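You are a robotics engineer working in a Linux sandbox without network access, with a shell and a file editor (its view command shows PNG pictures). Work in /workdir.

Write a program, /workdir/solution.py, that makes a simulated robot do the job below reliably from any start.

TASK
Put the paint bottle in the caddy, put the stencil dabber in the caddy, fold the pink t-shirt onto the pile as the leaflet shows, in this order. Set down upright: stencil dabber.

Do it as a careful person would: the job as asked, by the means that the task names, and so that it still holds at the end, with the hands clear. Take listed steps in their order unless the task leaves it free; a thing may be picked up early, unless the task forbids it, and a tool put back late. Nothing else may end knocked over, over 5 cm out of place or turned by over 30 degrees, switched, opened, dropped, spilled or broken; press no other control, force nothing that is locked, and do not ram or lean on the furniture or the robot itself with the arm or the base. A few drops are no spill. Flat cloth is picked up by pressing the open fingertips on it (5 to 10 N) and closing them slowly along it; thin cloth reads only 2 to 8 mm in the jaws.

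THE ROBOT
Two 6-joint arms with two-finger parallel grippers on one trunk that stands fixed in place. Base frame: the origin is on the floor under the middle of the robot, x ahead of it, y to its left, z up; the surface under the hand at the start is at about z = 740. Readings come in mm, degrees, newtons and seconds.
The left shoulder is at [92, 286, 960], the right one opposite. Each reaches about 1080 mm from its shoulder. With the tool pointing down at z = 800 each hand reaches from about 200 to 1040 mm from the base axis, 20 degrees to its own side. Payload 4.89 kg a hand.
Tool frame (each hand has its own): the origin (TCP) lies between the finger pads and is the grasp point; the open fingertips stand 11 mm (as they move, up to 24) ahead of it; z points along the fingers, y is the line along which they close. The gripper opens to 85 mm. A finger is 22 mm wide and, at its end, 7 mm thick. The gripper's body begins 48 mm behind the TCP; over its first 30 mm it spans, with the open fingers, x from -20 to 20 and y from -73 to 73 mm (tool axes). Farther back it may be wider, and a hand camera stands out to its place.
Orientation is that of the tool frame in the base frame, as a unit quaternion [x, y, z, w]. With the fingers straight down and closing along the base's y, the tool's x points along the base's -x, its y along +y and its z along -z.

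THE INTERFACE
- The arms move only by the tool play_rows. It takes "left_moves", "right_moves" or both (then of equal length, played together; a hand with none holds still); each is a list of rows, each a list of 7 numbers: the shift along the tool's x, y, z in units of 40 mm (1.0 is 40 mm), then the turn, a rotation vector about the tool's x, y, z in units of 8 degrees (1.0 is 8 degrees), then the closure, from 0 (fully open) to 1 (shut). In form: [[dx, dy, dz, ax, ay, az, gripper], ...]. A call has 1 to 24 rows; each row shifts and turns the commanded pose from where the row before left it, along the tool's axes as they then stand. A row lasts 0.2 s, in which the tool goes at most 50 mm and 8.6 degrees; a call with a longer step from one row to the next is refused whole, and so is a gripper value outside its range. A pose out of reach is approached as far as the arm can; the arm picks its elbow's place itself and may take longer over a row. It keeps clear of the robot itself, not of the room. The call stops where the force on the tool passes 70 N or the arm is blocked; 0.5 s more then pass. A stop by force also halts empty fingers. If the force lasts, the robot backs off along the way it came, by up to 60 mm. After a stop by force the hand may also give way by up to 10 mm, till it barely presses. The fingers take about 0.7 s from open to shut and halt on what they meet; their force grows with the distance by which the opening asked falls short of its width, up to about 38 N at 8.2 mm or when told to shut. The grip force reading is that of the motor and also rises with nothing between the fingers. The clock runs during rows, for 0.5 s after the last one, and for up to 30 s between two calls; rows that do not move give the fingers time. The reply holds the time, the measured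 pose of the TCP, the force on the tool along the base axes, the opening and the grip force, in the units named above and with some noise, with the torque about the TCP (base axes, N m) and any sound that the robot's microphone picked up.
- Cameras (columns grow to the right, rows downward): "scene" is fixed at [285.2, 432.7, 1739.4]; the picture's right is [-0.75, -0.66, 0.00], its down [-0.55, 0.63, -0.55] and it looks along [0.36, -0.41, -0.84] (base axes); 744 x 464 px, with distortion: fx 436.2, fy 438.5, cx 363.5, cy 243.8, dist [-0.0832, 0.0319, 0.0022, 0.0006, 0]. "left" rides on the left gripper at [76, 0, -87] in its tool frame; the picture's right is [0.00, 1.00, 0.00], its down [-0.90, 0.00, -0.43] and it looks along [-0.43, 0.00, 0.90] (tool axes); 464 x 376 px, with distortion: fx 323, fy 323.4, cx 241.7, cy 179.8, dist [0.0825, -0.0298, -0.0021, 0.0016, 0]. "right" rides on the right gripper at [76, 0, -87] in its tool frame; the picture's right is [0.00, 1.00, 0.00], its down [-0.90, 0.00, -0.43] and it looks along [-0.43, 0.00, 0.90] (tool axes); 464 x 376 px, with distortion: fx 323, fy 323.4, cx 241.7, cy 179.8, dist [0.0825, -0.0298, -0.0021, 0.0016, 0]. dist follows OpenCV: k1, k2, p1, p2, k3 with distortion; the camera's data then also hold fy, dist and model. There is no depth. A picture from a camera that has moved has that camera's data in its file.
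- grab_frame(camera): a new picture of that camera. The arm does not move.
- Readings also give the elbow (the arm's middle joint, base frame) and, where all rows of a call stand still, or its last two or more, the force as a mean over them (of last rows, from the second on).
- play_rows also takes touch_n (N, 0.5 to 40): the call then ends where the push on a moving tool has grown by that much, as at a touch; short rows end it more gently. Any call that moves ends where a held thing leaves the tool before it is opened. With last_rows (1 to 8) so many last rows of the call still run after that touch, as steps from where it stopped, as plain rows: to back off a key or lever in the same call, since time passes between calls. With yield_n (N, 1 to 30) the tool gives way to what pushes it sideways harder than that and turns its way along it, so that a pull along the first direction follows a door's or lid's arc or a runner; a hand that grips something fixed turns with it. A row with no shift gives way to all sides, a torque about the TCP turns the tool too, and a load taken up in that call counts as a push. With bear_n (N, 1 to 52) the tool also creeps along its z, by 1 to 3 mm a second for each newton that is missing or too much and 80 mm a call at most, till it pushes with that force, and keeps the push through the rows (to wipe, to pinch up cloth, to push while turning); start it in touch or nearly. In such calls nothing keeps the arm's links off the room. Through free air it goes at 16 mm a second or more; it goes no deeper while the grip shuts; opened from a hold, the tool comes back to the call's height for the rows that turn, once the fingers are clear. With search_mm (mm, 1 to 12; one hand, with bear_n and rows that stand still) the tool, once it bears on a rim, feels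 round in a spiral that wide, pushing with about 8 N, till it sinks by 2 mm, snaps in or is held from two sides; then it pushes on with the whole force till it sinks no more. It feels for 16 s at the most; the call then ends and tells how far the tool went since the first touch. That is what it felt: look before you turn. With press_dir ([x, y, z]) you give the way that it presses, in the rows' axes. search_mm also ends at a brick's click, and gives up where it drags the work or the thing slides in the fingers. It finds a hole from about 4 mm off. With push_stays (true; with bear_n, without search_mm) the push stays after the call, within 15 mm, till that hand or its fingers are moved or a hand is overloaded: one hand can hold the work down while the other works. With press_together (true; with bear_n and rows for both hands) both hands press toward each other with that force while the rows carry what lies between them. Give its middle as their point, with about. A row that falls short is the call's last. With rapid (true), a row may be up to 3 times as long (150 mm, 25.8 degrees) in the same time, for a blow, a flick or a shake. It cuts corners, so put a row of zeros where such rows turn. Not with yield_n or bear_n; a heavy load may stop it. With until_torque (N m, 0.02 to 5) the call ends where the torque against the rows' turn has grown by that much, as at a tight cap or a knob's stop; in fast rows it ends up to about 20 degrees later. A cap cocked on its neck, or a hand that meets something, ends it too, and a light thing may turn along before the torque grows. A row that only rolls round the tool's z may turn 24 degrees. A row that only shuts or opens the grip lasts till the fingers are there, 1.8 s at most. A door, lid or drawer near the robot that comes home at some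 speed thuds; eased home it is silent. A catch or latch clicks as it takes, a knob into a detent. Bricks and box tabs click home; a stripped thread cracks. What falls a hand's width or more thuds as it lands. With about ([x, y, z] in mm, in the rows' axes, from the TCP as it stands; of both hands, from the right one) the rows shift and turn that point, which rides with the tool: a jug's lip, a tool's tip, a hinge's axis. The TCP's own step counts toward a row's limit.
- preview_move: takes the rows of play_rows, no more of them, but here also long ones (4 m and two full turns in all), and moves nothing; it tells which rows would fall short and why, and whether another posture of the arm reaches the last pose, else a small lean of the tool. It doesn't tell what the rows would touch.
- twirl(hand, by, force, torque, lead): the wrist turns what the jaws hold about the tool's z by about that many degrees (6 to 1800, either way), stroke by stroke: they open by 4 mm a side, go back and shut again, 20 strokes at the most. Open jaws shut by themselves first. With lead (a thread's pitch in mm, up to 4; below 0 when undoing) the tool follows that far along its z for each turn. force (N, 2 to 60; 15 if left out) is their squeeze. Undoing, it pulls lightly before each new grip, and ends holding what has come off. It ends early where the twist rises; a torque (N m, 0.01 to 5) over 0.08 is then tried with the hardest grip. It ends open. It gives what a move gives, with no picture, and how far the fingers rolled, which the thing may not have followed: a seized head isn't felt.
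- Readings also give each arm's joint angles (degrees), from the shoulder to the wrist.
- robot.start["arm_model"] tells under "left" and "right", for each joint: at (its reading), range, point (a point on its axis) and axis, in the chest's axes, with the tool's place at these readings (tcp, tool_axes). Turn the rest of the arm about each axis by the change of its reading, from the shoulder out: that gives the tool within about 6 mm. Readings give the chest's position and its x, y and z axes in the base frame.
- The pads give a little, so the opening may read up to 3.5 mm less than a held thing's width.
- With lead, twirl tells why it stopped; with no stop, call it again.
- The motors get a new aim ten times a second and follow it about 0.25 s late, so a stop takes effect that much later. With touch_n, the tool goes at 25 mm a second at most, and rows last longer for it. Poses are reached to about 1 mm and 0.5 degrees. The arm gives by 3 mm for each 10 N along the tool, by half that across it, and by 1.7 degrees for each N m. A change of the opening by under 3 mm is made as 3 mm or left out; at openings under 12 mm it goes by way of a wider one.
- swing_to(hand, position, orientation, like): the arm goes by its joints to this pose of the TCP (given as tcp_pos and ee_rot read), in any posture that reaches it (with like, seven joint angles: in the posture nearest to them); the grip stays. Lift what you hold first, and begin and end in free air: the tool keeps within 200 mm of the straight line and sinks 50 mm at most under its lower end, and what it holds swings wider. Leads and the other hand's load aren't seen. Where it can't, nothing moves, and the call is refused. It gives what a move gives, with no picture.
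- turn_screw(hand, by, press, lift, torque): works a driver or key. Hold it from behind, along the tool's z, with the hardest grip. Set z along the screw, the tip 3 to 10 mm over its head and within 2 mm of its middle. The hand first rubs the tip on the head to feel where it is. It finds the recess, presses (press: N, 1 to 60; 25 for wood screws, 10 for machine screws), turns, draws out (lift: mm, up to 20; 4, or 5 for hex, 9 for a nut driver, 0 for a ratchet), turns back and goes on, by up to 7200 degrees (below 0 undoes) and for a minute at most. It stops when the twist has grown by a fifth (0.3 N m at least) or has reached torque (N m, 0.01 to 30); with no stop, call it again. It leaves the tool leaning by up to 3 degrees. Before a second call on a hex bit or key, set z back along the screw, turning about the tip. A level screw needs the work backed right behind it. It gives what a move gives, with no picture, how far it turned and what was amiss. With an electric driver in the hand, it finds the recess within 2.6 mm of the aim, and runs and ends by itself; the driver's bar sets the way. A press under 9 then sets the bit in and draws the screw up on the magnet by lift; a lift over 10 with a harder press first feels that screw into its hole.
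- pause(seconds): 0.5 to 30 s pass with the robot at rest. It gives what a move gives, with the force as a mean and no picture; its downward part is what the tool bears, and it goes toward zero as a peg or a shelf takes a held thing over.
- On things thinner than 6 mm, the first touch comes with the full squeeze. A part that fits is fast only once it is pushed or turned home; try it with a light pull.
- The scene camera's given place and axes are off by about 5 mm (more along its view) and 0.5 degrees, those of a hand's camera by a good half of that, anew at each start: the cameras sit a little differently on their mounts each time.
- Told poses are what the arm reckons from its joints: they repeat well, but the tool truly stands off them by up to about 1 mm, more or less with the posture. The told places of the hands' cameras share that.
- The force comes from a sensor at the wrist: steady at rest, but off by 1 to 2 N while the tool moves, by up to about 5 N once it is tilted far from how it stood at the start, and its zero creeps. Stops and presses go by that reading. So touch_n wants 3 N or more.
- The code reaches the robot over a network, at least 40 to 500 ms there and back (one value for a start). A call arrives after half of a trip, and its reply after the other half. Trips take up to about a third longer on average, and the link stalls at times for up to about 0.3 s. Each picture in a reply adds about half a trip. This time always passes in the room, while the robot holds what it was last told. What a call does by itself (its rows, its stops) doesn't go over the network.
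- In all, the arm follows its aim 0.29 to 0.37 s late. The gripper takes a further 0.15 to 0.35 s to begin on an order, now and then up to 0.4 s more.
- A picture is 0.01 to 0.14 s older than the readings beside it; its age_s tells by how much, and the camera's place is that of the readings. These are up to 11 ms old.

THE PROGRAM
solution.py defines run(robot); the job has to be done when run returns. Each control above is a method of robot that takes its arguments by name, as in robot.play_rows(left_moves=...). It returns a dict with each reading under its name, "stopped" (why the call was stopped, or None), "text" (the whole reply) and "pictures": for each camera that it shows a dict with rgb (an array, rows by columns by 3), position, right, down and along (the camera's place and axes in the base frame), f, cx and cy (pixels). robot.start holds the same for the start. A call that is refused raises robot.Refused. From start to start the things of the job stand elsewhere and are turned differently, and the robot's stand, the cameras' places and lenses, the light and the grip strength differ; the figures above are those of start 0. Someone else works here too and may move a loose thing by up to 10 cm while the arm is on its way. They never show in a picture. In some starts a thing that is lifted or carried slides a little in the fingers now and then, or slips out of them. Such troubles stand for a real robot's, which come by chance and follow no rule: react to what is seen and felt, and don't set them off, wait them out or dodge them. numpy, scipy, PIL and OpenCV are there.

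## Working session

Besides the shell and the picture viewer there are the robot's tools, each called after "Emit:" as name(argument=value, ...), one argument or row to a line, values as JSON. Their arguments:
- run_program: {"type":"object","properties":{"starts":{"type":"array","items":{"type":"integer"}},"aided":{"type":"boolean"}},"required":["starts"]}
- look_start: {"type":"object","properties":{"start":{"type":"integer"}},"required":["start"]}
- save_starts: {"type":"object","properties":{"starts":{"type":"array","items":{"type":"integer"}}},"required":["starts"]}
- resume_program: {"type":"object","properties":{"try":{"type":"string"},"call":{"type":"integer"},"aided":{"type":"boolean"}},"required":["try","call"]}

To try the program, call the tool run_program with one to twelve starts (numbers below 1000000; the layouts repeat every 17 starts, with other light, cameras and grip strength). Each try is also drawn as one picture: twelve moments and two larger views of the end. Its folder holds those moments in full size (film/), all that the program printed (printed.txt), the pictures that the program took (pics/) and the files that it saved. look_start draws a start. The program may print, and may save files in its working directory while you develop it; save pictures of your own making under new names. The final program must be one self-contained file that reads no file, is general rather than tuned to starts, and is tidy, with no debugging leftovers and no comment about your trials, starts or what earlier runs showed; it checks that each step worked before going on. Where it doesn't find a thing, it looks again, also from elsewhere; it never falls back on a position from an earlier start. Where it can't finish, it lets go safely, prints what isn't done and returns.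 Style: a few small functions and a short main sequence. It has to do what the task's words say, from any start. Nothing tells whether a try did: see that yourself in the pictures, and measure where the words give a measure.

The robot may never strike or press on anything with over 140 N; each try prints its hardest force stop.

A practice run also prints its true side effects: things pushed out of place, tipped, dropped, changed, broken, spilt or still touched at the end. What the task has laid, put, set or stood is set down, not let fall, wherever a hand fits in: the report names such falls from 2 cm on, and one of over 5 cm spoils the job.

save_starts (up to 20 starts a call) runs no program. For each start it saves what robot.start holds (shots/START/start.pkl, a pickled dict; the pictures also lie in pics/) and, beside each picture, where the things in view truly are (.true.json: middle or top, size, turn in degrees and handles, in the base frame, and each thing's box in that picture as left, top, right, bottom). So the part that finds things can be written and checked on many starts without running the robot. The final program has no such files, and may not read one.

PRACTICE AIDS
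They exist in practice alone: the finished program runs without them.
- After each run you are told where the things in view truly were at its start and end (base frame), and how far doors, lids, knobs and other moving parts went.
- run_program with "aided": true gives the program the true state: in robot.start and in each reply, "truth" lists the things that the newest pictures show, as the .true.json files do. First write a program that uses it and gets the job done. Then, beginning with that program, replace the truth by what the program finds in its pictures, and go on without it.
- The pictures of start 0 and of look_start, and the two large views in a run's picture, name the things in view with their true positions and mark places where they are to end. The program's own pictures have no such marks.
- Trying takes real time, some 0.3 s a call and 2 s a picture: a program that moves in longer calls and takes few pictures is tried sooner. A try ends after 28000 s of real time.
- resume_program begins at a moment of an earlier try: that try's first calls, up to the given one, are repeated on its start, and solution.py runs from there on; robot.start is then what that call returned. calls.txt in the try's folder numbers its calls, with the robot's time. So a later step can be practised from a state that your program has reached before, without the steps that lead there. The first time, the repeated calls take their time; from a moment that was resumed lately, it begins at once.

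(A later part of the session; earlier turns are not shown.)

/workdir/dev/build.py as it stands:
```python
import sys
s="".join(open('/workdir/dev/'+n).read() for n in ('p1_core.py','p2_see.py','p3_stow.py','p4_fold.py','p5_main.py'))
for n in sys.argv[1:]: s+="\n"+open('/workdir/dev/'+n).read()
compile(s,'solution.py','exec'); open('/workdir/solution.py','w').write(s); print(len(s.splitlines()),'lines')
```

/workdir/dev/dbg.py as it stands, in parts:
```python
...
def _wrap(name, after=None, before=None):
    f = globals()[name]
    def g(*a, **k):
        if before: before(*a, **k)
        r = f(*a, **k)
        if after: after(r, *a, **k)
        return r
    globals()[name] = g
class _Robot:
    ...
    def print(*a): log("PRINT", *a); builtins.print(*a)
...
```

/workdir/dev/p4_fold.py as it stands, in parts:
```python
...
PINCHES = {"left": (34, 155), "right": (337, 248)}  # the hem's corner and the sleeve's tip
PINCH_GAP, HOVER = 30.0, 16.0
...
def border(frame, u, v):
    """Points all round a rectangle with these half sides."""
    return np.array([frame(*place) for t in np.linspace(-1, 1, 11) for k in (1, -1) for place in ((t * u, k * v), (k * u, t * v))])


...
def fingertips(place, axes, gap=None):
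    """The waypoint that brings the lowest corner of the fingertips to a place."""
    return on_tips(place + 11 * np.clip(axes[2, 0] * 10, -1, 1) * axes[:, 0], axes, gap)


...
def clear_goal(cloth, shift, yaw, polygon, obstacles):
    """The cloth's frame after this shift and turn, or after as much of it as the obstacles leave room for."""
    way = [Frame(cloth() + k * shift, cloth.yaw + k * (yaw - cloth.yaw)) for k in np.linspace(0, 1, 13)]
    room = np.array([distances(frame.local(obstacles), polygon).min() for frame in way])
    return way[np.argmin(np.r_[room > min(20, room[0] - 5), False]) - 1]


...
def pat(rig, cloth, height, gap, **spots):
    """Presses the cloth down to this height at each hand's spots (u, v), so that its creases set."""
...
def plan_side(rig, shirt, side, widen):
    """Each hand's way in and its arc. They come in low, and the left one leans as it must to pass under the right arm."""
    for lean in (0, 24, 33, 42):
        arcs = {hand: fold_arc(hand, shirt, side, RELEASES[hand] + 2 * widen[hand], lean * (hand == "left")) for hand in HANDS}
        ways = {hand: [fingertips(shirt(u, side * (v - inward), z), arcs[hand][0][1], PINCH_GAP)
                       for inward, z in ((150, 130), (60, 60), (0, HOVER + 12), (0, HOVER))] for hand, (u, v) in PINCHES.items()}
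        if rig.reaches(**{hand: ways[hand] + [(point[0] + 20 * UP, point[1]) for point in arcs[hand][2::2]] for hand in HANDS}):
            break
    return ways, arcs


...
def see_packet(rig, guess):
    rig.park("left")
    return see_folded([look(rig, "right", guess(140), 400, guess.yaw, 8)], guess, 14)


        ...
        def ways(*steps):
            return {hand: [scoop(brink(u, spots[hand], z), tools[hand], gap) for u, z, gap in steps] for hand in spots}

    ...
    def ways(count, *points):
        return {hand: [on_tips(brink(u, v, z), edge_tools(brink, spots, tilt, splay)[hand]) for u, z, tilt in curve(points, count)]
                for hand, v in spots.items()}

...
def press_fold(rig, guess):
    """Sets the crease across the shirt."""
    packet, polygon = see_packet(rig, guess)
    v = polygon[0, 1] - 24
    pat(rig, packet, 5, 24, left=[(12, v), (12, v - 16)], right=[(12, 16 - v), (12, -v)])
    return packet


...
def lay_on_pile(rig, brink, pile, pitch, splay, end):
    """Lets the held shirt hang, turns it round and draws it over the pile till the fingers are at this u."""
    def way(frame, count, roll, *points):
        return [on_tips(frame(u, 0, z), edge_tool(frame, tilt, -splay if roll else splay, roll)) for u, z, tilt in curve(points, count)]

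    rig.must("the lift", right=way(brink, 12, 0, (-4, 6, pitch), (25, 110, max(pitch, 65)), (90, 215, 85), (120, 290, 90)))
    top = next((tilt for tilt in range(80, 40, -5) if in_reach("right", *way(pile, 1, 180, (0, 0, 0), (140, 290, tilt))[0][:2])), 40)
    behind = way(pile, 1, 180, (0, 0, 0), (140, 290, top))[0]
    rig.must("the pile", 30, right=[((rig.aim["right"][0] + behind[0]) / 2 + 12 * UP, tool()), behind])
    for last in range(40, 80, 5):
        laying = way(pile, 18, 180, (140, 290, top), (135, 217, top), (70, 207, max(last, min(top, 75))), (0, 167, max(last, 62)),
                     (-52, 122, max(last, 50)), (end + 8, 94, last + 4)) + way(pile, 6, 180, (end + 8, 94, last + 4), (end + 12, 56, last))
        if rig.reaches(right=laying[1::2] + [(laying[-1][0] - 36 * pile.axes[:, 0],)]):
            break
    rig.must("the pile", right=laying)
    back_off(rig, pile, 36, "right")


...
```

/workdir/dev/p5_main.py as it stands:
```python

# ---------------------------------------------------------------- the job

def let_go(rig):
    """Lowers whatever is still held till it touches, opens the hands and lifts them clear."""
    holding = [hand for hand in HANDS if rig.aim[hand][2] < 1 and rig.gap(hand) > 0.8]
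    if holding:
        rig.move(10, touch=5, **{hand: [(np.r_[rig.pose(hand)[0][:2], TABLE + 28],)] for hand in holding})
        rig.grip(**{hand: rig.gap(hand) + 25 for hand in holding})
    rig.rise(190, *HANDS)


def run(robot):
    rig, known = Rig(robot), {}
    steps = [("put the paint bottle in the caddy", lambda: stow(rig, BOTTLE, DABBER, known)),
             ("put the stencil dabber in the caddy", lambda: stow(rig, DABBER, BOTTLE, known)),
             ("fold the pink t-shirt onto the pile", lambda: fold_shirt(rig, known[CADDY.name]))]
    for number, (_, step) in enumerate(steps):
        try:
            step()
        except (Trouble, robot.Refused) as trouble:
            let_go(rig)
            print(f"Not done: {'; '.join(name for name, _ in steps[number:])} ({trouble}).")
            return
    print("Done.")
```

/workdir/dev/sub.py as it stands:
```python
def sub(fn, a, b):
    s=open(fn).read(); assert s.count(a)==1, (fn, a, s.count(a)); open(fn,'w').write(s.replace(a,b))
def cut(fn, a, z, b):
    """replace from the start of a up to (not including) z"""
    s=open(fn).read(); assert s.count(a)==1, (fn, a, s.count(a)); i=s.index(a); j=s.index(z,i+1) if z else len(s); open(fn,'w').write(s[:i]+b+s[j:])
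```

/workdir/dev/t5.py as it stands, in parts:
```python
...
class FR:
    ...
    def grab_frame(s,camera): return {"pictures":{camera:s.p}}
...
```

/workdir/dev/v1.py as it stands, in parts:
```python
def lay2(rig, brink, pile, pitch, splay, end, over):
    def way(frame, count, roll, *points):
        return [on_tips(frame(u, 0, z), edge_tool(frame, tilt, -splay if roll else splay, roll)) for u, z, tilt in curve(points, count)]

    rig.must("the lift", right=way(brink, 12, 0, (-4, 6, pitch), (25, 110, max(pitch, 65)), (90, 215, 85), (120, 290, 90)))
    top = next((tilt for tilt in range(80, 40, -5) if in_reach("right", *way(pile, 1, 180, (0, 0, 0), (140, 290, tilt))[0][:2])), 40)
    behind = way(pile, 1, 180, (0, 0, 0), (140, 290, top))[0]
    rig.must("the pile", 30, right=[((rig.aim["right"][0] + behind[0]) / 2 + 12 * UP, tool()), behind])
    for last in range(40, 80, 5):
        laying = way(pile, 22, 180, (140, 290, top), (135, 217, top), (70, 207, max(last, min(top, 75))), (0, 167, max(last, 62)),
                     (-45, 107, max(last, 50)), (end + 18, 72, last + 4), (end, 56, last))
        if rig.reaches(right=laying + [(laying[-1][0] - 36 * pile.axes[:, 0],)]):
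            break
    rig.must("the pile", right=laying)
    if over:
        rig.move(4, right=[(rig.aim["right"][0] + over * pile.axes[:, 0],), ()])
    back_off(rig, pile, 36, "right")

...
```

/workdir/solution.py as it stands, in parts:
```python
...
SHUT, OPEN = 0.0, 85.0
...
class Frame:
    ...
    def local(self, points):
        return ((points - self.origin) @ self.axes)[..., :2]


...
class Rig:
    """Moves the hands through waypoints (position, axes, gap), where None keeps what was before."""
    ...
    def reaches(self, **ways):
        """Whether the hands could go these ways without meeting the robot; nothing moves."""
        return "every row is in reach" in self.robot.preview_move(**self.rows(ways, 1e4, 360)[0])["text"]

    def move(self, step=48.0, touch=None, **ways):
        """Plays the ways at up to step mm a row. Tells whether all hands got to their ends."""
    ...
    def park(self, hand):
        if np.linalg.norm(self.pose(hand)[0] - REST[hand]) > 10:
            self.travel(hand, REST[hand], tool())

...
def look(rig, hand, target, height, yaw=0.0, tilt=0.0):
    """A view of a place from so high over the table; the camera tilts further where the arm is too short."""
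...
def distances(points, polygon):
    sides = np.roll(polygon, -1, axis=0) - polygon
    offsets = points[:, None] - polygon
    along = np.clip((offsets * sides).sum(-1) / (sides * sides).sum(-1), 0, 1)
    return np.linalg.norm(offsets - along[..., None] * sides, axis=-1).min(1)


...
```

View /tmp/m.png

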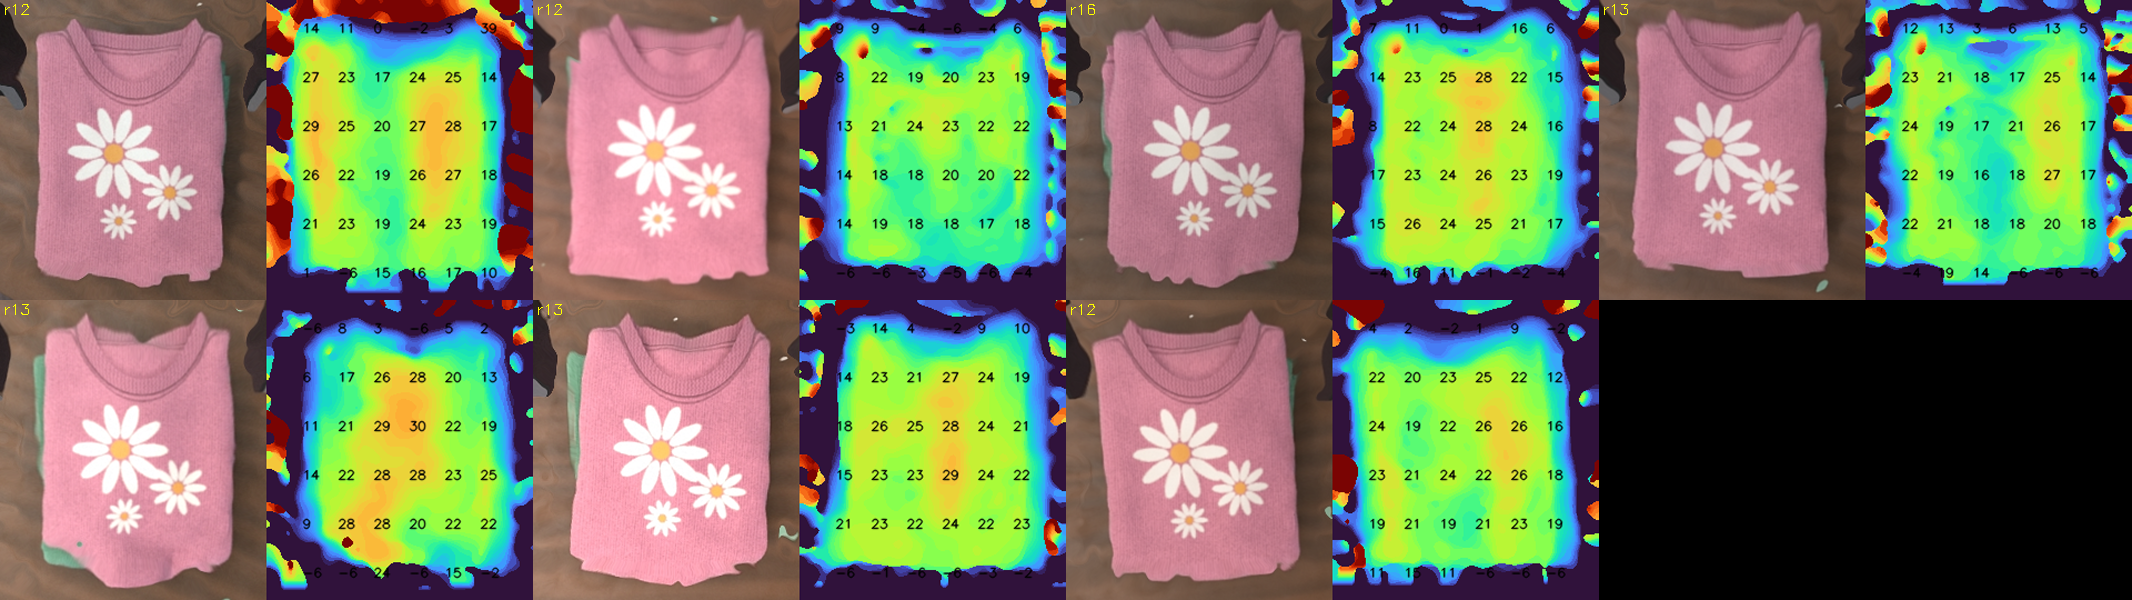

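```bash
cd /workdir/dev; python3 - <<'E'
from sub import *
f='p4_fold.py'
sub(f,'''        laying = way(pile, 18, 180, (140, 290, top), (135, 217, top), (70, 207, max(last, min(top, 75))), (0, 167, max(last, 62)),
                     (-52, 122, max(last, 50)), (end + 8, 94, last + 4)) + way(pile, 6, 180, (end + 8, 94, last + 4), (end + 12, 56, last))
        if rig.reaches(right=laying[1::2] + [(laying[-1][0] - 36 * pile.axes[:, 0],)]):
            break
    rig.must("the pile", right=laying)
''','''        laying = way(pile, 22, 180, (140, 290, top), (135, 217, top), (70, 207, max(last, min(top, 75))), (0, 167, max(last, 62)),
                     (-45, 107, max(last, 50)), (end + 18, 72, last + 4), (end, 56, last))
        if rig.reaches(right=laying + [(laying[-1][0] - 36 * pile.axes[:, 0],)]):
            break
    rig.must("the pile", right=laying)
    rig.move(4, right=[(laying[-1][0] + 12 * pile.axes[:, 0],), ()])  # straightens the fold, whose corners trail
''')
sub(f,'''"""Each hand's way in and its arc. They come in low, and the left one leans as it must to pass under the right arm."""''',
'''"""Each hand's way in and its arc. To the right side they come in low, and the left hand leans to pass under the right arm."""''')
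sub(f,'''        ways = {hand: [fingertips(shirt(u, side * (v - inward), z), arcs[hand][0][1], PINCH_GAP)
                       for inward, z in ((150, 130), (60, 60), (0, HOVER + 12), (0, HOVER))] for hand, (u, v) in PINCHES.items()}''',
'''        ways = {hand: [fingertips(shirt(u, side * v + aside * (side < 0), z), arcs[hand][0][1], PINCH_GAP)
                       for aside, z in ((150, 130), (60, 60), (0, HOVER + 12), (0, HOVER))] for hand, (u, v) in PINCHES.items()}''')
sub(f,'''    room = np.array([distances(frame.local(obstacles), polygon).min() for frame in way])
    return way[np.argmin(np.r_[room > min(20, room[0] - 5), False]) - 1]''',
'''    room = np.array([-max(cv2.pointPolygonTest(np.float32(polygon), point, True) for point in frame.local(obstacles)) for frame in way])
    return way[np.argmin(np.r_[room > min(20, room[0] - 8), False]) - 1]''')
sub(f,'''    """Sets the crease across the shirt."""
    packet, polygon = see_packet(rig, guess)
    v = polygon[0, 1] - 24
    pat(rig, packet, 5, 24, left=[(12, v), (12, v - 16)], right=[(12, 16 - v), (12, -v)])
''','''    """Sets the crease across the shirt, and those at the hem's corners."""
    packet, polygon = see_packet(rig, guess)
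    v = polygon[0, 1] - 24
    pat(rig, packet, 5, 24, left=[(12, v), (12, v - 16)], right=[(12, 16 - v), (12, -v)])
    pat(rig, packet, 3, SHUT, left=[(u, v + 13) for u in (150, 175, 200)], right=[(u, -v - 13) for u in (150, 175, 200)])
''')
E
cat > v5.py <<'E'
# witness the landing with the left camera
_must = Rig.must; _pile = [None]
_wrap("find_pile", lambda r, rig, *a: _pile.__setitem__(0, r))
def witness(rig, shots):
    v = rig.robot.grab_frame(camera="left")["pictures"]["left"]["rgb"]; shots.append(v[::-1, ::-1, ::-1][20:300, 70:400])
def must(s, what, step=48.0, **ways):
    if what == "the pile" and len(ways["right"]) > 10:
        way = ways["right"]; s.shots = []
        look(s, "left", _pile[0](20), 170, _pile[0].yaw - 90, 71); witness(s, s.shots)
        for a, b in ((0, 8), (8, 11), (11, 13), (13, 15), (15, 18), (18, 22)):
            _must(s, what, step, right=way[a:b]); witness(s, s.shots)
    else: _must(s, what, step, **ways)
Rig.must = must
def _after(r, rig, *a):
    witness(rig, rig.shots); cv2.imwrite("w.png", np.vstack([np.hstack(rig.shots[:4]), np.hstack(rig.shots[4:])])); rig.park("left")
_wrap("lay_on_pile", _after)
E
python3 build.py dbg.py v5.py; cd ..; python3 - <<'E'
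import numpy as np, importlib.util
s=importlib.util.spec_from_file_location('s','solution.py'); m=importlib.util.module_from_spec(s); s.loader.exec_module(m)
F=m.Frame
ob=m.border(F([881,116],-57+90),70,45)
for o in (ob,m.border(F([881,116],-57),70,45)):
    g=m.clear_goal(F([544,-230]),np.array([-45.,0,0]),0,m.SHIRT,o); print(g.origin)
    g=m.clear_goal(F([500,-230]),np.array([0,100.,0]),0,m.SHIRT,o); print(g.origin)
E
grep "find caddy" runs/037_start15/log.txt | tail -1
```

```text
1115 lines
[ 529. -230.  740.]
[ 500.         -221.66666667  740.        ]
[ 499. -230.  740.]
[ 500. -205.  740.]
  find caddy [885.0, 115.5] True 2.9 err [4.0, -0.5]
```

Emit:
run_program(
  starts=[5,11,15,1,9,3,7,2,6,8,12,13],
  aided=true,
)

```text
start 5: the program ran to its end; ended at 477 s after 237 calls; force stops 0; side effects: tee is still touched; picture: runs/038_start5/film.png
truly, at the start (base frame, mm): paint bottle middle [565.0, 165.0, 782.0], turned -171.0 degrees; caddy top [704.0, 136.0, 744.0], turned 44.0 degrees; stencil dabber middle [630.0, -24.0, 768.0], turned -109.0 degrees; pink t-shirt middle [776.0, -230.0, 742.0], its own corners (two of the hem, then the upper outer ends) [[544.0, -397.0, 742.0], [545.0, -64.0, 742.0], [891.0, 22.0, 743.0], [891.0, -483.0, 743.0]], the middle of its top edge [979.0, -230.0, 742.0], 100% lying open; caddy middle [704.0, 136.0, 757.0], turned 44.0 degrees; folded green t-shirt middle [760.0, -617.0, 771.0], turned -69.0 degrees
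truly, at the end (base frame, mm): paint bottle middle [682.0, 158.0, 786.0], turned 174.0 degrees; caddy top [704.0, 136.0, 744.0], turned 44.0 degrees; stencil dabber middle [723.0, 114.0, 772.0], turned -95.0 degrees; pink t-shirt middle [891.0, -566.0, 951.0], its own corners (two of the hem, then the upper outer ends) [[885.0, -548.0, 832.0], [849.0, -609.0, 818.0], [897.0, -517.0, 936.0], [926.0, -608.0, 930.0]], the middle of its top edge [889.0, -564.0, 848.0], 10% lying open; folded green t-shirt middle [760.0, -617.0, 771.0], turned -69.0 degrees; folded green t-shirt middle [762.0, -623.0, 750.0], turned -72.0 degrees; leaflet middle [1166.0, -305.0, 873.0], turned -88.0 degrees
CRASH

start 11: the program ran to its end; ended at 363 s after 236 calls; force stops 0; side effects: tee is still touched; picture: runs/038_start11/film.png
truly, at the start (base frame, mm): paint bottle middle [556.0, 208.0, 782.0], turned -26.0 degrees; caddy top [812.0, 269.0, 744.0], turned 0.0 degrees; stencil dabber middle [709.0, 233.0, 768.0], turned 176.0 degrees; pink t-shirt middle [798.0, -126.0, 742.0], its own corners (two of the hem, then the upper outer ends) [[565.0, -291.0, 742.0], [568.0, 42.0, 742.0], [915.0, 125.0, 743.0], [911.0, -380.0, 743.0]], the middle of its top edge [1001.0, -128.0, 742.0], 100% lying open; caddy middle [812.0, 269.0, 757.0], turned 0.0 degrees
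truly, at the end (base frame, mm): paint bottle middle [812.0, 302.0, 786.0], turned -10.0 degrees; caddy top [812.0, 269.0, 744.0], turned 0.0 degrees; stencil dabber middle [811.0, 238.0, 772.0], turned 177.0 degrees; pink t-shirt middle [809.0, -484.0, 954.0], its own corners (two of the hem, then the upper outer ends) [[812.0, -459.0, 839.0], [772.0, -500.0, 821.0], [822.0, -439.0, 940.0], [840.0, -524.0, 933.0]], the middle of its top edge [808.0, -484.0, 850.0], 10% lying open; folded green t-shirt middle [675.0, -524.0, 771.0], turned -74.0 degrees; folded green t-shirt middle [677.0, -527.0, 750.0], turned -77.0 degrees
CRASH

start 15: the program ran to its end; ended at 440 s after 251 calls; force stops 0; side effects: tee is still touched; picture: runs/038_start15/film.png
truly, at the start (base frame, mm): paint bottle middle [683.0, 88.0, 782.0], turned 102.0 degrees; caddy top [881.0, 116.0, 744.0], turned -57.0 degrees; stencil dabber middle [548.0, 73.0, 768.0], turned 51.0 degrees; pink t-shirt middle [776.0, -230.0, 742.0], its own corners (two of the hem, then the upper outer ends) [[544.0, -397.0, 742.0], [545.0, -64.0, 742.0], [891.0, 22.0, 743.0], [891.0, -483.0, 743.0]], the middle of its top edge [979.0, -230.0, 742.0], 100% lying open; caddy middle [881.0, 116.0, 757.0], turned -57.0 degrees
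truly, at the end (base frame, mm): paint bottle middle [908.0, 133.0, 786.0], turned 111.0 degrees; caddy top [881.0, 116.0, 744.0], turned -57.0 degrees; stencil dabber middle [853.0, 101.0, 772.0], turned 65.0 degrees; pink t-shirt middle [858.0, -713.0, 954.0], its own corners (two of the hem, then the upper outer ends) [[877.0, -674.0, 828.0], [849.0, -749.0, 831.0], [889.0, -677.0, 934.0], [859.0, -764.0, 938.0]], the middle of its top edge [865.0, -710.0, 849.0], 10% lying open; folded green t-shirt middle [725.0, -678.0, 771.0], turned -104.0 degrees
CRASH

start 1: the program ran to its end; ended at 387 s after 263 calls; force stops 0; side effects: tee is still touched; picture: runs/038_start1/film.png
truly, at the start (base frame, mm): paint bottle middle [559.0, 314.0, 782.0], turned -149.0 degrees; caddy top [760.0, 255.0, 744.0], turned -87.0 degrees; stencil dabber middle [444.0, 212.0, 768.0], turned 11.0 degrees; pink t-shirt middle [654.0, -85.0, 742.0], its own corners (two of the hem, then the upper outer ends) [[418.0, -245.0, 742.0], [427.0, 88.0, 742.0], [776.0, 164.0, 743.0], [762.0, -341.0, 743.0]], the middle of its top edge [857.0, -91.0, 742.0], 100% lying open; caddy middle [760.0, 255.0, 757.0], turned -87.0 degrees; folded green t-shirt middle [578.0, -447.0, 771.0], turned -70.0 degrees
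truly, at the end (base frame, mm): paint bottle middle [791.0, 255.0, 786.0], turned -149.0 degrees; caddy top [760.0, 255.0, 744.0], turned -87.0 degrees; stencil dabber middle [728.0, 253.0, 772.0], turned 18.0 degrees; pink t-shirt middle [705.0, -398.0, 953.0], its own corners (two of the hem, then the upper outer ends) [[645.0, -348.0, 821.0], [703.0, -441.0, 828.0], [690.0, -345.0, 941.0], [735.0, -444.0, 934.0]], the middle of its top edge [719.0, -387.0, 848.0], 10% lying open; folded green t-shirt middle [578.0, -447.0, 771.0], turned -70.0 degrees
CRASH

start 9: the program ran to its end; ended at 424 s after 241 calls; force stops 0; side effects: tee is still touched; picture: runs/038_start9/film.png
truly, at the start (base frame, mm): paint bottle middle [610.0, 96.0, 782.0], turned -133.0 degrees; caddy top [734.0, 216.0, 744.0], turned -60.0 degrees; stencil dabber middle [546.0, 195.0, 768.0], turned -60.0 degrees; pink t-shirt middle [637.0, -120.0, 742.0], its own corners (two of the hem, then the upper outer ends) [[408.0, -290.0, 742.0], [403.0, 43.0, 742.0], [748.0, 134.0, 742.0], [755.0, -371.0, 743.0]], the middle of its top edge [840.0, -117.0, 742.0], 100% lying open; caddy middle [734.0, 216.0, 757.0], turned -60.0 degrees
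truly, at the end (base frame, mm): paint bottle middle [758.0, 234.0, 786.0], turned -179.0 degrees; caddy top [734.0, 216.0, 744.0], turned -60.0 degrees; stencil dabber middle [705.0, 204.0, 772.0], turned -54.0 degrees; pink t-shirt middle [775.0, -545.0, 956.0], its own corners (two of the hem, then the upper outer ends) [[739.0, -513.0, 811.0], [735.0, -541.0, 821.0], [797.0, -505.0, 946.0], [781.0, -599.0, 942.0]], the middle of its top edge [789.0, -552.0, 855.0], 10% lying open; folded green t-shirt middle [640.0, -522.0, 771.0], turned -100.0 degrees; folded green t-shirt middle [637.0, -535.0, 750.0], turned -103.0 degrees
CRASH

start 3: the program ran to its end; ended at 367 s after 230 calls; force stops 0; side effects: tee is still touched; picture: runs/038_start3/film.png
truly, at the start (base frame, mm): paint bottle middle [621.0, 167.0, 782.0], turned -135.0 degrees; caddy top [819.0, 219.0, 744.0], turned -90.0 degrees; stencil dabber middle [619.0, 52.0, 768.0], turned 122.0 degrees; pink t-shirt middle [806.0, -191.0, 742.0], its own corners (two of the hem, then the upper outer ends) [[578.0, -362.0, 742.0], [571.0, -29.0, 742.0], [916.0, 64.0, 743.0], [926.0, -441.0, 743.0]], the middle of its top edge [1009.0, -187.0, 742.0], 100% lying open; caddy middle [819.0, 219.0, 757.0], turned -90.0 degrees
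truly, at the end (base frame, mm): paint bottle middle [850.0, 219.0, 786.0], turned -125.0 degrees; caddy top [819.0, 219.0, 744.0], turned -90.0 degrees; stencil dabber middle [788.0, 218.0, 772.0], turned 140.0 degrees; pink t-shirt middle [950.0, -673.0, 952.0], its own corners (two of the hem, then the upper outer ends) [[954.0, -649.0, 830.0], [899.0, -642.0, 814.0], [978.0, -620.0, 943.0], [938.0, -723.0, 928.0]], the middle of its top edge [991.0, -697.0, 852.0], 10% lying open; folded green t-shirt middle [823.0, -629.0, 771.0], turned -111.0 degrees; folded green t-shirt middle [817.0, -633.0, 750.0], turned -114.0 degrees; masking tape middle [1250.0, -800.0, 752.0], turned -55.0 degrees
CRASH

start 7: the program ran to its end; ended at 393 s after 226 calls; force stops 0; side effects: tee is still touched; picture: runs/038_start7/film.png
truly, at the start (base frame, mm): paint bottle middle [570.0, 210.0, 782.0], turned -40.0 degrees; caddy top [840.0, 239.0, 744.0], turned -105.0 degrees; stencil dabber middle [679.0, 189.0, 768.0], turned -140.0 degrees; pink t-shirt middle [754.0, -140.0, 742.0], its own corners (two of the hem, then the upper outer ends) [[530.0, -316.0, 742.0], [516.0, 17.0, 742.0], [856.0, 116.0, 744.0], [879.0, -387.0, 743.0]], the middle of its top edge [957.0, -131.0, 742.0], 100% lying open; caddy middle [840.0, 239.0, 757.0], turned -105.0 degrees
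truly, at the end (base frame, mm): paint bottle middle [869.0, 231.0, 786.0], turned -31.0 degrees; caddy top [840.0, 239.0, 744.0], turned -105.0 degrees; stencil dabber middle [809.0, 247.0, 772.0], turned -170.0 degrees; pink t-shirt middle [880.0, -529.0, 952.0], its own corners (two of the hem, then the upper outer ends) [[825.0, -484.0, 820.0], [869.0, -574.0, 824.0], [890.0, -473.0, 939.0], [889.0, -577.0, 930.0]], the middle of its top edge [892.0, -523.0, 848.0], 10% lying open; folded green t-shirt middle [743.0, -524.0, 771.0], turned -92.0 degrees; folded green t-shirt middle [742.0, -535.0, 750.0], turned -95.0 degrees
CRASH

start 2: the program ran to its end; ended at 377 s after 229 calls; force stops 0; side effects: tee is still touched; picture: runs/038_start2/film.png
truly, at the start (base frame, mm): paint bottle middle [561.0, 17.0, 782.0], turned -84.0 degrees; caddy top [627.0, 177.0, 744.0], turned 94.0 degrees; stencil dabber middle [796.0, 16.0, 768.0], turned -172.0 degrees; pink t-shirt middle [775.0, -293.0, 742.0], its own corners (two of the hem, then the upper outer ends) [[551.0, -469.0, 742.0], [537.0, -137.0, 742.0], [879.0, -36.0, 743.0], [901.0, -540.0, 743.0]], the middle of its top edge [978.0, -284.0, 742.0], 100% lying open; caddy middle [627.0, 177.0, 757.0], turned 94.0 degrees
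truly, at the end (base frame, mm): paint bottle middle [595.0, 176.0, 786.0], turned -71.0 degrees; caddy top [627.0, 177.0, 744.0], turned 94.0 degrees; stencil dabber middle [657.0, 180.0, 772.0], turned -160.0 degrees; pink t-shirt middle [826.0, -635.0, 953.0], its own corners (two of the hem, then the upper outer ends) [[823.0, -610.0, 827.0], [806.0, -678.0, 826.0], [834.0, -594.0, 929.0], [852.0, -681.0, 938.0]], the middle of its top edge [828.0, -636.0, 848.0], 10% lying open; folded green t-shirt middle [692.0, -671.0, 771.0], turned -77.0 degrees; caddy middle [627.0, 177.0, 757.0], turned 94.0 degrees
CRASH

start 6: the program ran to its end; ended at 412 s after 248 calls; force stops 0; side effects: tee is still touched; picture: runs/038_start6/film.png
truly, at the start (base frame, mm): paint bottle middle [443.0, 307.0, 782.0], turned 64.0 degrees; caddy top [613.0, 185.0, 744.0], turned -20.0 degrees; stencil dabber middle [474.0, 200.0, 768.0], turned 9.0 degrees; pink t-shirt middle [704.0, -145.0, 742.0], its own corners (two of the hem, then the upper outer ends) [[475.0, -314.0, 742.0], [471.0, 19.0, 742.0], [816.0, 109.0, 743.0], [822.0, -396.0, 743.0]], the middle of its top edge [907.0, -143.0, 742.0], 100% lying open; caddy middle [613.0, 185.0, 757.0], turned -20.0 degrees
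truly, at the end (base frame, mm): paint bottle middle [623.0, 210.0, 786.0], turned 59.0 degrees; caddy top [613.0, 184.0, 744.0], turned -20.0 degrees; stencil dabber middle [602.0, 150.0, 772.0], turned 0.0 degrees; pink t-shirt middle [812.0, -547.0, 953.0], its own corners (two of the hem, then the upper outer ends) [[807.0, -497.0, 823.0], [763.0, -589.0, 823.0], [819.0, -498.0, 935.0], [835.0, -591.0, 936.0]], the middle of its top edge [826.0, -539.0, 850.0], 11% lying open; folded green t-shirt middle [674.0, -560.0, 771.0], turned -84.0 degrees; folded green t-shirt middle [676.0, -565.0, 750.0], turned -86.0 degrees; caddy middle [613.0, 184.0, 757.0], turned -20.0 degrees; leaflet middle [1055.0, -284.0, 873.0], turned -88.0 degrees
CRASH

start 8: the program ran to its end; ended at 375 s after 230 calls; force stops 0; side effects: tee is still touched; picture: runs/038_start8/film.png
truly, at the start (base frame, mm): paint bottle middle [735.0, 200.0, 782.0], turned -16.0 degrees; caddy top [854.0, 248.0, 744.0], turned -109.0 degrees; stencil dabber middle [746.0, 131.0, 768.0], turned 115.0 degrees; pink t-shirt middle [850.0, -121.0, 742.0], its own corners (two of the hem, then the upper outer ends) [[608.0, -271.0, 742.0], [630.0, 61.0, 742.0], [982.0, 123.0, 743.0], [947.0, -380.0, 743.0]], the middle of its top edge [1052.0, -134.0, 742.0], 100% lying open; caddy middle [854.0, 248.0, 757.0], turned -109.0 degrees
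truly, at the end (base frame, mm): paint bottle middle [881.0, 238.0, 786.0], turned -64.0 degrees; caddy top [854.0, 248.0, 744.0], turned -109.0 degrees; stencil dabber middle [824.0, 258.0, 772.0], turned -148.0 degrees; pink t-shirt middle [942.0, -537.0, 952.0], its own corners (two of the hem, then the upper outer ends) [[943.0, -515.0, 845.0], [899.0, -578.0, 817.0], [923.0, -506.0, 942.0], [965.0, -589.0, 925.0]], the middle of its top edge [1001.0, -531.0, 856.0], 11% lying open; folded green t-shirt middle [810.0, -580.0, 771.0], turned -72.0 degrees; folded green t-shirt middle [812.0, -584.0, 750.0], turned -75.0 degrees
CRASH

start 12: the program ran to its end; ended at 461 s after 242 calls; force stops 0; side effects: tee is still touched; picture: runs/038_start12/film.png
truly, at the start (base frame, mm): paint bottle middle [727.0, 120.0, 782.0], turned 29.0 degrees; caddy top [929.0, 136.0, 744.0], turned -121.0 degrees; stencil dabber middle [638.0, 185.0, 768.0], turned 38.0 degrees; pink t-shirt middle [807.0, -239.0, 742.0], its own corners (two of the hem, then the upper outer ends) [[565.0, -390.0, 742.0], [587.0, -57.0, 742.0], [938.0, 6.0, 743.0], [905.0, -498.0, 743.0]], the middle of its top edge [1009.0, -252.0, 742.0], 100% lying open
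truly, at the end (base frame, mm): paint bottle middle [954.0, 121.0, 786.0], turned 46.0 degrees; caddy top [929.0, 136.0, 744.0], turned -121.0 degrees; stencil dabber middle [902.0, 152.0, 772.0], turned 43.0 degrees; pink t-shirt middle [896.0, -722.0, 954.0], its own corners (two of the hem, then the upper outer ends) [[900.0, -699.0, 837.0], [870.0, -762.0, 821.0], [916.0, -671.0, 938.0], [902.0, -774.0, 928.0]], the middle of its top edge [898.0, -720.0, 851.0], 10% lying open; folded green t-shirt middle [761.0, -680.0, 771.0], turned -108.0 degrees; folded green t-shirt middle [757.0, -687.0, 750.0], turned -110.0 degrees
CRASH

start 13: the program ran to its end; ended at 474 s after 244 calls; force stops 0; side effects: tee is still touched; picture: runs/038_start13/film.png
truly, at the start (base frame, mm): paint bottle middle [736.0, 265.0, 782.0], turned 92.0 degrees; caddy top [638.0, 82.0, 744.0], turned -101.0 degrees; stencil dabber middle [507.0, 74.0, 768.0], turned 70.0 degrees; pink t-shirt middle [740.0, -184.0, 742.0], its own corners (two of the hem, then the upper outer ends) [[501.0, -339.0, 742.0], [517.0, -7.0, 742.0], [867.0, 62.0, 743.0], [842.0, -442.0, 743.0]], the middle of its top edge [943.0, -194.0, 742.0], 100% lying open; caddy middle [638.0, 82.0, 757.0], turned -101.0 degrees
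truly, at the end (base frame, mm): paint bottle middle [668.0, 77.0, 786.0], turned 76.0 degrees; caddy top [638.0, 82.0, 744.0], turned -101.0 degrees; stencil dabber middle [607.0, 89.0, 772.0], turned 50.0 degrees; pink t-shirt middle [888.0, -552.0, 962.0], its own corners (two of the hem, then the upper outer ends) [[875.0, -523.0, 850.0], [871.0, -607.0, 829.0], [891.0, -495.0, 946.0], [904.0, -605.0, 942.0]], the middle of its top edge [875.0, -551.0, 852.0], 9% lying open; folded green t-shirt middle [747.0, -562.0, 771.0], turned -86.0 degrees; folded green t-shirt middle [749.0, -569.0, 750.0], turned -89.0 degrees; leaflet middle [1087.0, -252.0, 873.0], turned -101.0 degrees
CRASH
```

```bash
cd /workdir; tail -8 runs/038_start5/log.txt; for d in runs/038_start*; do grep "  cloth" $d/log.txt | tail -1 | sed 's/, /,/g'; grep '!!' $d/log.txt | cut -c1-150; done; for s in 1 3 7 9; do tail -3 runs/038_start$s/calls.txt | tr '\n' ';'; echo; done
```

```text
  File "solution.py", line 1108, in must
    look(s, "left", _pile[0](20), 170, _pile[0].yaw - 90, 71); witness(s, s.shots)
    ~~~~^^^^^^^^^^^^^^^^^^^^^^^^^^^^^^^^^^^^^^^^^^^^^^^^^^^^^
  File "solution.py", line 264, in look
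    rig.travel(hand, position, axes)
                     ^^^^^^^^
UnboundLocalError: cannot access local variable 'position' where it is not associated with a value

  cloth [368.8,-85.3] 0.7 size 218.3 194.8 own [[211,-34,5],[211,40,5],[117,-54,16],[119,60,8],[208,1,2]] top 33
  cloth [472.5,-116.1] 1.1 size 223.1 195.8 own [[211,-34,6],[212,34,5],[118,-48,16],[118,52,12],[210,6,2]] top 30
  cloth [520.7,-137.8] 0.8 size 218.4 189.6 own [[214,-24,3],[212,28,5],[120,-55,14],[124,61,6],[206,-3,2]] top 29
  cloth [417.3,-147.9] 1.2 size 217.9 192.1 own [[211,-32,5],[214,35,4],[123,-55,12],[117,63,10],[209,4,2]] top 29
  cloth [471.8,-139.4] 0.1 size 220.2 193.7 own [[212,-31,5],[209,37,5],[119,-46,14],[115,59,11],[208,-3,2]] top 31
  cloth [468.1,-125.1] -1.0 size 223.8 190.3 own [[211,-31,5],[209,34,5],[122,-52,17],[121,52,10],[212,-3,2]] top 31
  cloth [520.6,-133.6] -0.1 size 219.4 192.9 own [[208,-33,5],[205,43,5],[110,-72,12],[118,65,7],[209,3,2]] top 27
  cloth [471.7,-134.1] 0.2 size 218.3 189.6 own [[211,-28,4],[210,30,4],[116,-52,16],[119,61,10],[208,-3,2]] top 29
  cloth [369.0,-140.6] 0.9 size 218.2 199.9 own [[213,-35,5],[214,33,3],[124,-43,14],[114,58,10],[208,5,2]] top 31
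  cloth [468.8,-137.9] 0.7 size 223.8 190.0 own [[208,-26,4],[210,27,4],[118,-61,12],[125,60,7],[211,-1,2]] top 35
  cloth [523.5,-112.2] 0.4 size 220.5 190.0 own [[208,-27,4],[215,39,5],[112,-41,20],[124,61,7],[208,0,2]] top 34
  cloth [368.2,-127.9] 0.4 size 217.9 194.1 own [[216,-43,5],[215,35,2],[115,-53,15],[111,62,10],[205,5,2]] top 29
261 382.4 s play_rows;262 387.2 s play_rows;263 387.3 s preview_move;
228 363.9 s play_rows;229 367.1 s play_rows;230 367.2 s preview_move;
224 387.6 s play_rows;225 392.7 s play_rows;226 392.9 s preview_move;
239 418.0 s play_rows;240 423.5 s play_rows;241 423.8 s preview_move;
```

```bash
cd /workdir; ls runs/038_start1/film; python3 - <<'E'
import re,numpy as np
D={5:([[885,-548,832],[849,-609,818],[897,-517,936],[926,-608,930],[889,-564,848]],(760,-617),21),
11:([[812,-459,839],[772,-500,821],[822,-439,940],[840,-524,933],[808,-484,850]],(675,-524),16),
15:([[877,-674,828],[849,-749,831],[889,-677,934],[859,-764,938],[865,-710,849]],(725,-678),-14),
1:([[645,-348,821],[703,-441,828],[690,-345,941],[735,-444,934],[719,-387,848]],(578,-447),20),
9:([[739,-513,811],[735,-541,821],[797,-505,946],[781,-599,942],[789,-552,855]],(640,-522),-10),
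3:([[954,-649,830],[899,-642,814],[978,-620,943],[938,-723,928],[991,-697,852]],(823,-629),-21),
7:([[825,-484,820],[869,-574,824],[890,-473,939],[889,-577,930],[892,-523,848]],(743,-524),-2),
2:([[823,-610,827],[806,-678,826],[834,-594,929],[852,-681,938],[828,-636,848]],(692,-671),13),
6:([[807,-497,823],[763,-589,823],[819,-498,935],[835,-591,936],[826,-539,850]],(674,-560),6),
8:([[943,-515,845],[899,-578,817],[923,-506,942],[965,-589,925],[1001,-531,856]],(810,-580),18),
12:([[900,-699,837],[870,-762,821],[916,-671,938],[902,-774,928],[898,-720,851]],(761,-680),-18),
13:([[875,-523,850],[871,-607,829],[891,-495,946],[904,-605,942],[875,-551,852]],(747,-562),4)}
for s,(P,c,y) in D.items():
    y=np.radians(y);R=np.array([[np.cos(y),-np.sin(y),0],[np.sin(y),np.cos(y),0],[0,0,1]])
    print(s,((np.array(P)-[*c,740])@R).round().astype(int).tolist())
E
```

```text
00_0s.png
01_25s.png
02_45s.png
03_69s.png
04_92s.png
05_111s.png
06_143s.png
07_173s.png
08_218s.png
09_275s.png
10_327s.png
11_387s.png
5 [[141, 20, 92], [86, -24, 78], [164, 44, 196], [158, -51, 190], [139, 3, 108]]
11 [[150, 25, 99], [100, -4, 81], [165, 41, 200], [159, -45, 193], [139, 2, 110]]
15 [[147, 41, 88], [137, -39, 91], [159, 41, 194], [151, -51, 198], [144, 3, 109]]
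1 [[97, 70, 81], [120, -37, 88], [140, 58, 201], [149, -51, 194], [153, 8, 108]]
9 [[96, 26, 71], [97, -2, 81], [152, 44, 206], [152, -51, 202], [152, -4, 115]]
3 [[129, 28, 90], [76, 15, 74], [141, 64, 203], [141, -47, 188], [181, -3, 112]]
7 [[81, 43, 80], [128, -46, 84], [145, 56, 199], [148, -48, 190], [149, 6, 108]]
2 [[141, 30, 87], [110, -32, 86], [156, 43, 189], [154, -46, 198], [140, 4, 108]]
6 [[139, 49, 83], [85, -38, 83], [151, 47, 195], [157, -48, 196], [153, 5, 110]]
8 [[147, 21, 105], [85, -26, 77], [130, 35, 202], [145, -56, 185], [197, -12, 116]]
12 [[138, 25, 97], [129, -44, 81], [145, 56, 198], [163, -46, 188], [143, 4, 111]]
13 [[130, 30, 110], [121, -54, 89], [148, 57, 206], [154, -54, 202], [128, 2, 112]]
```

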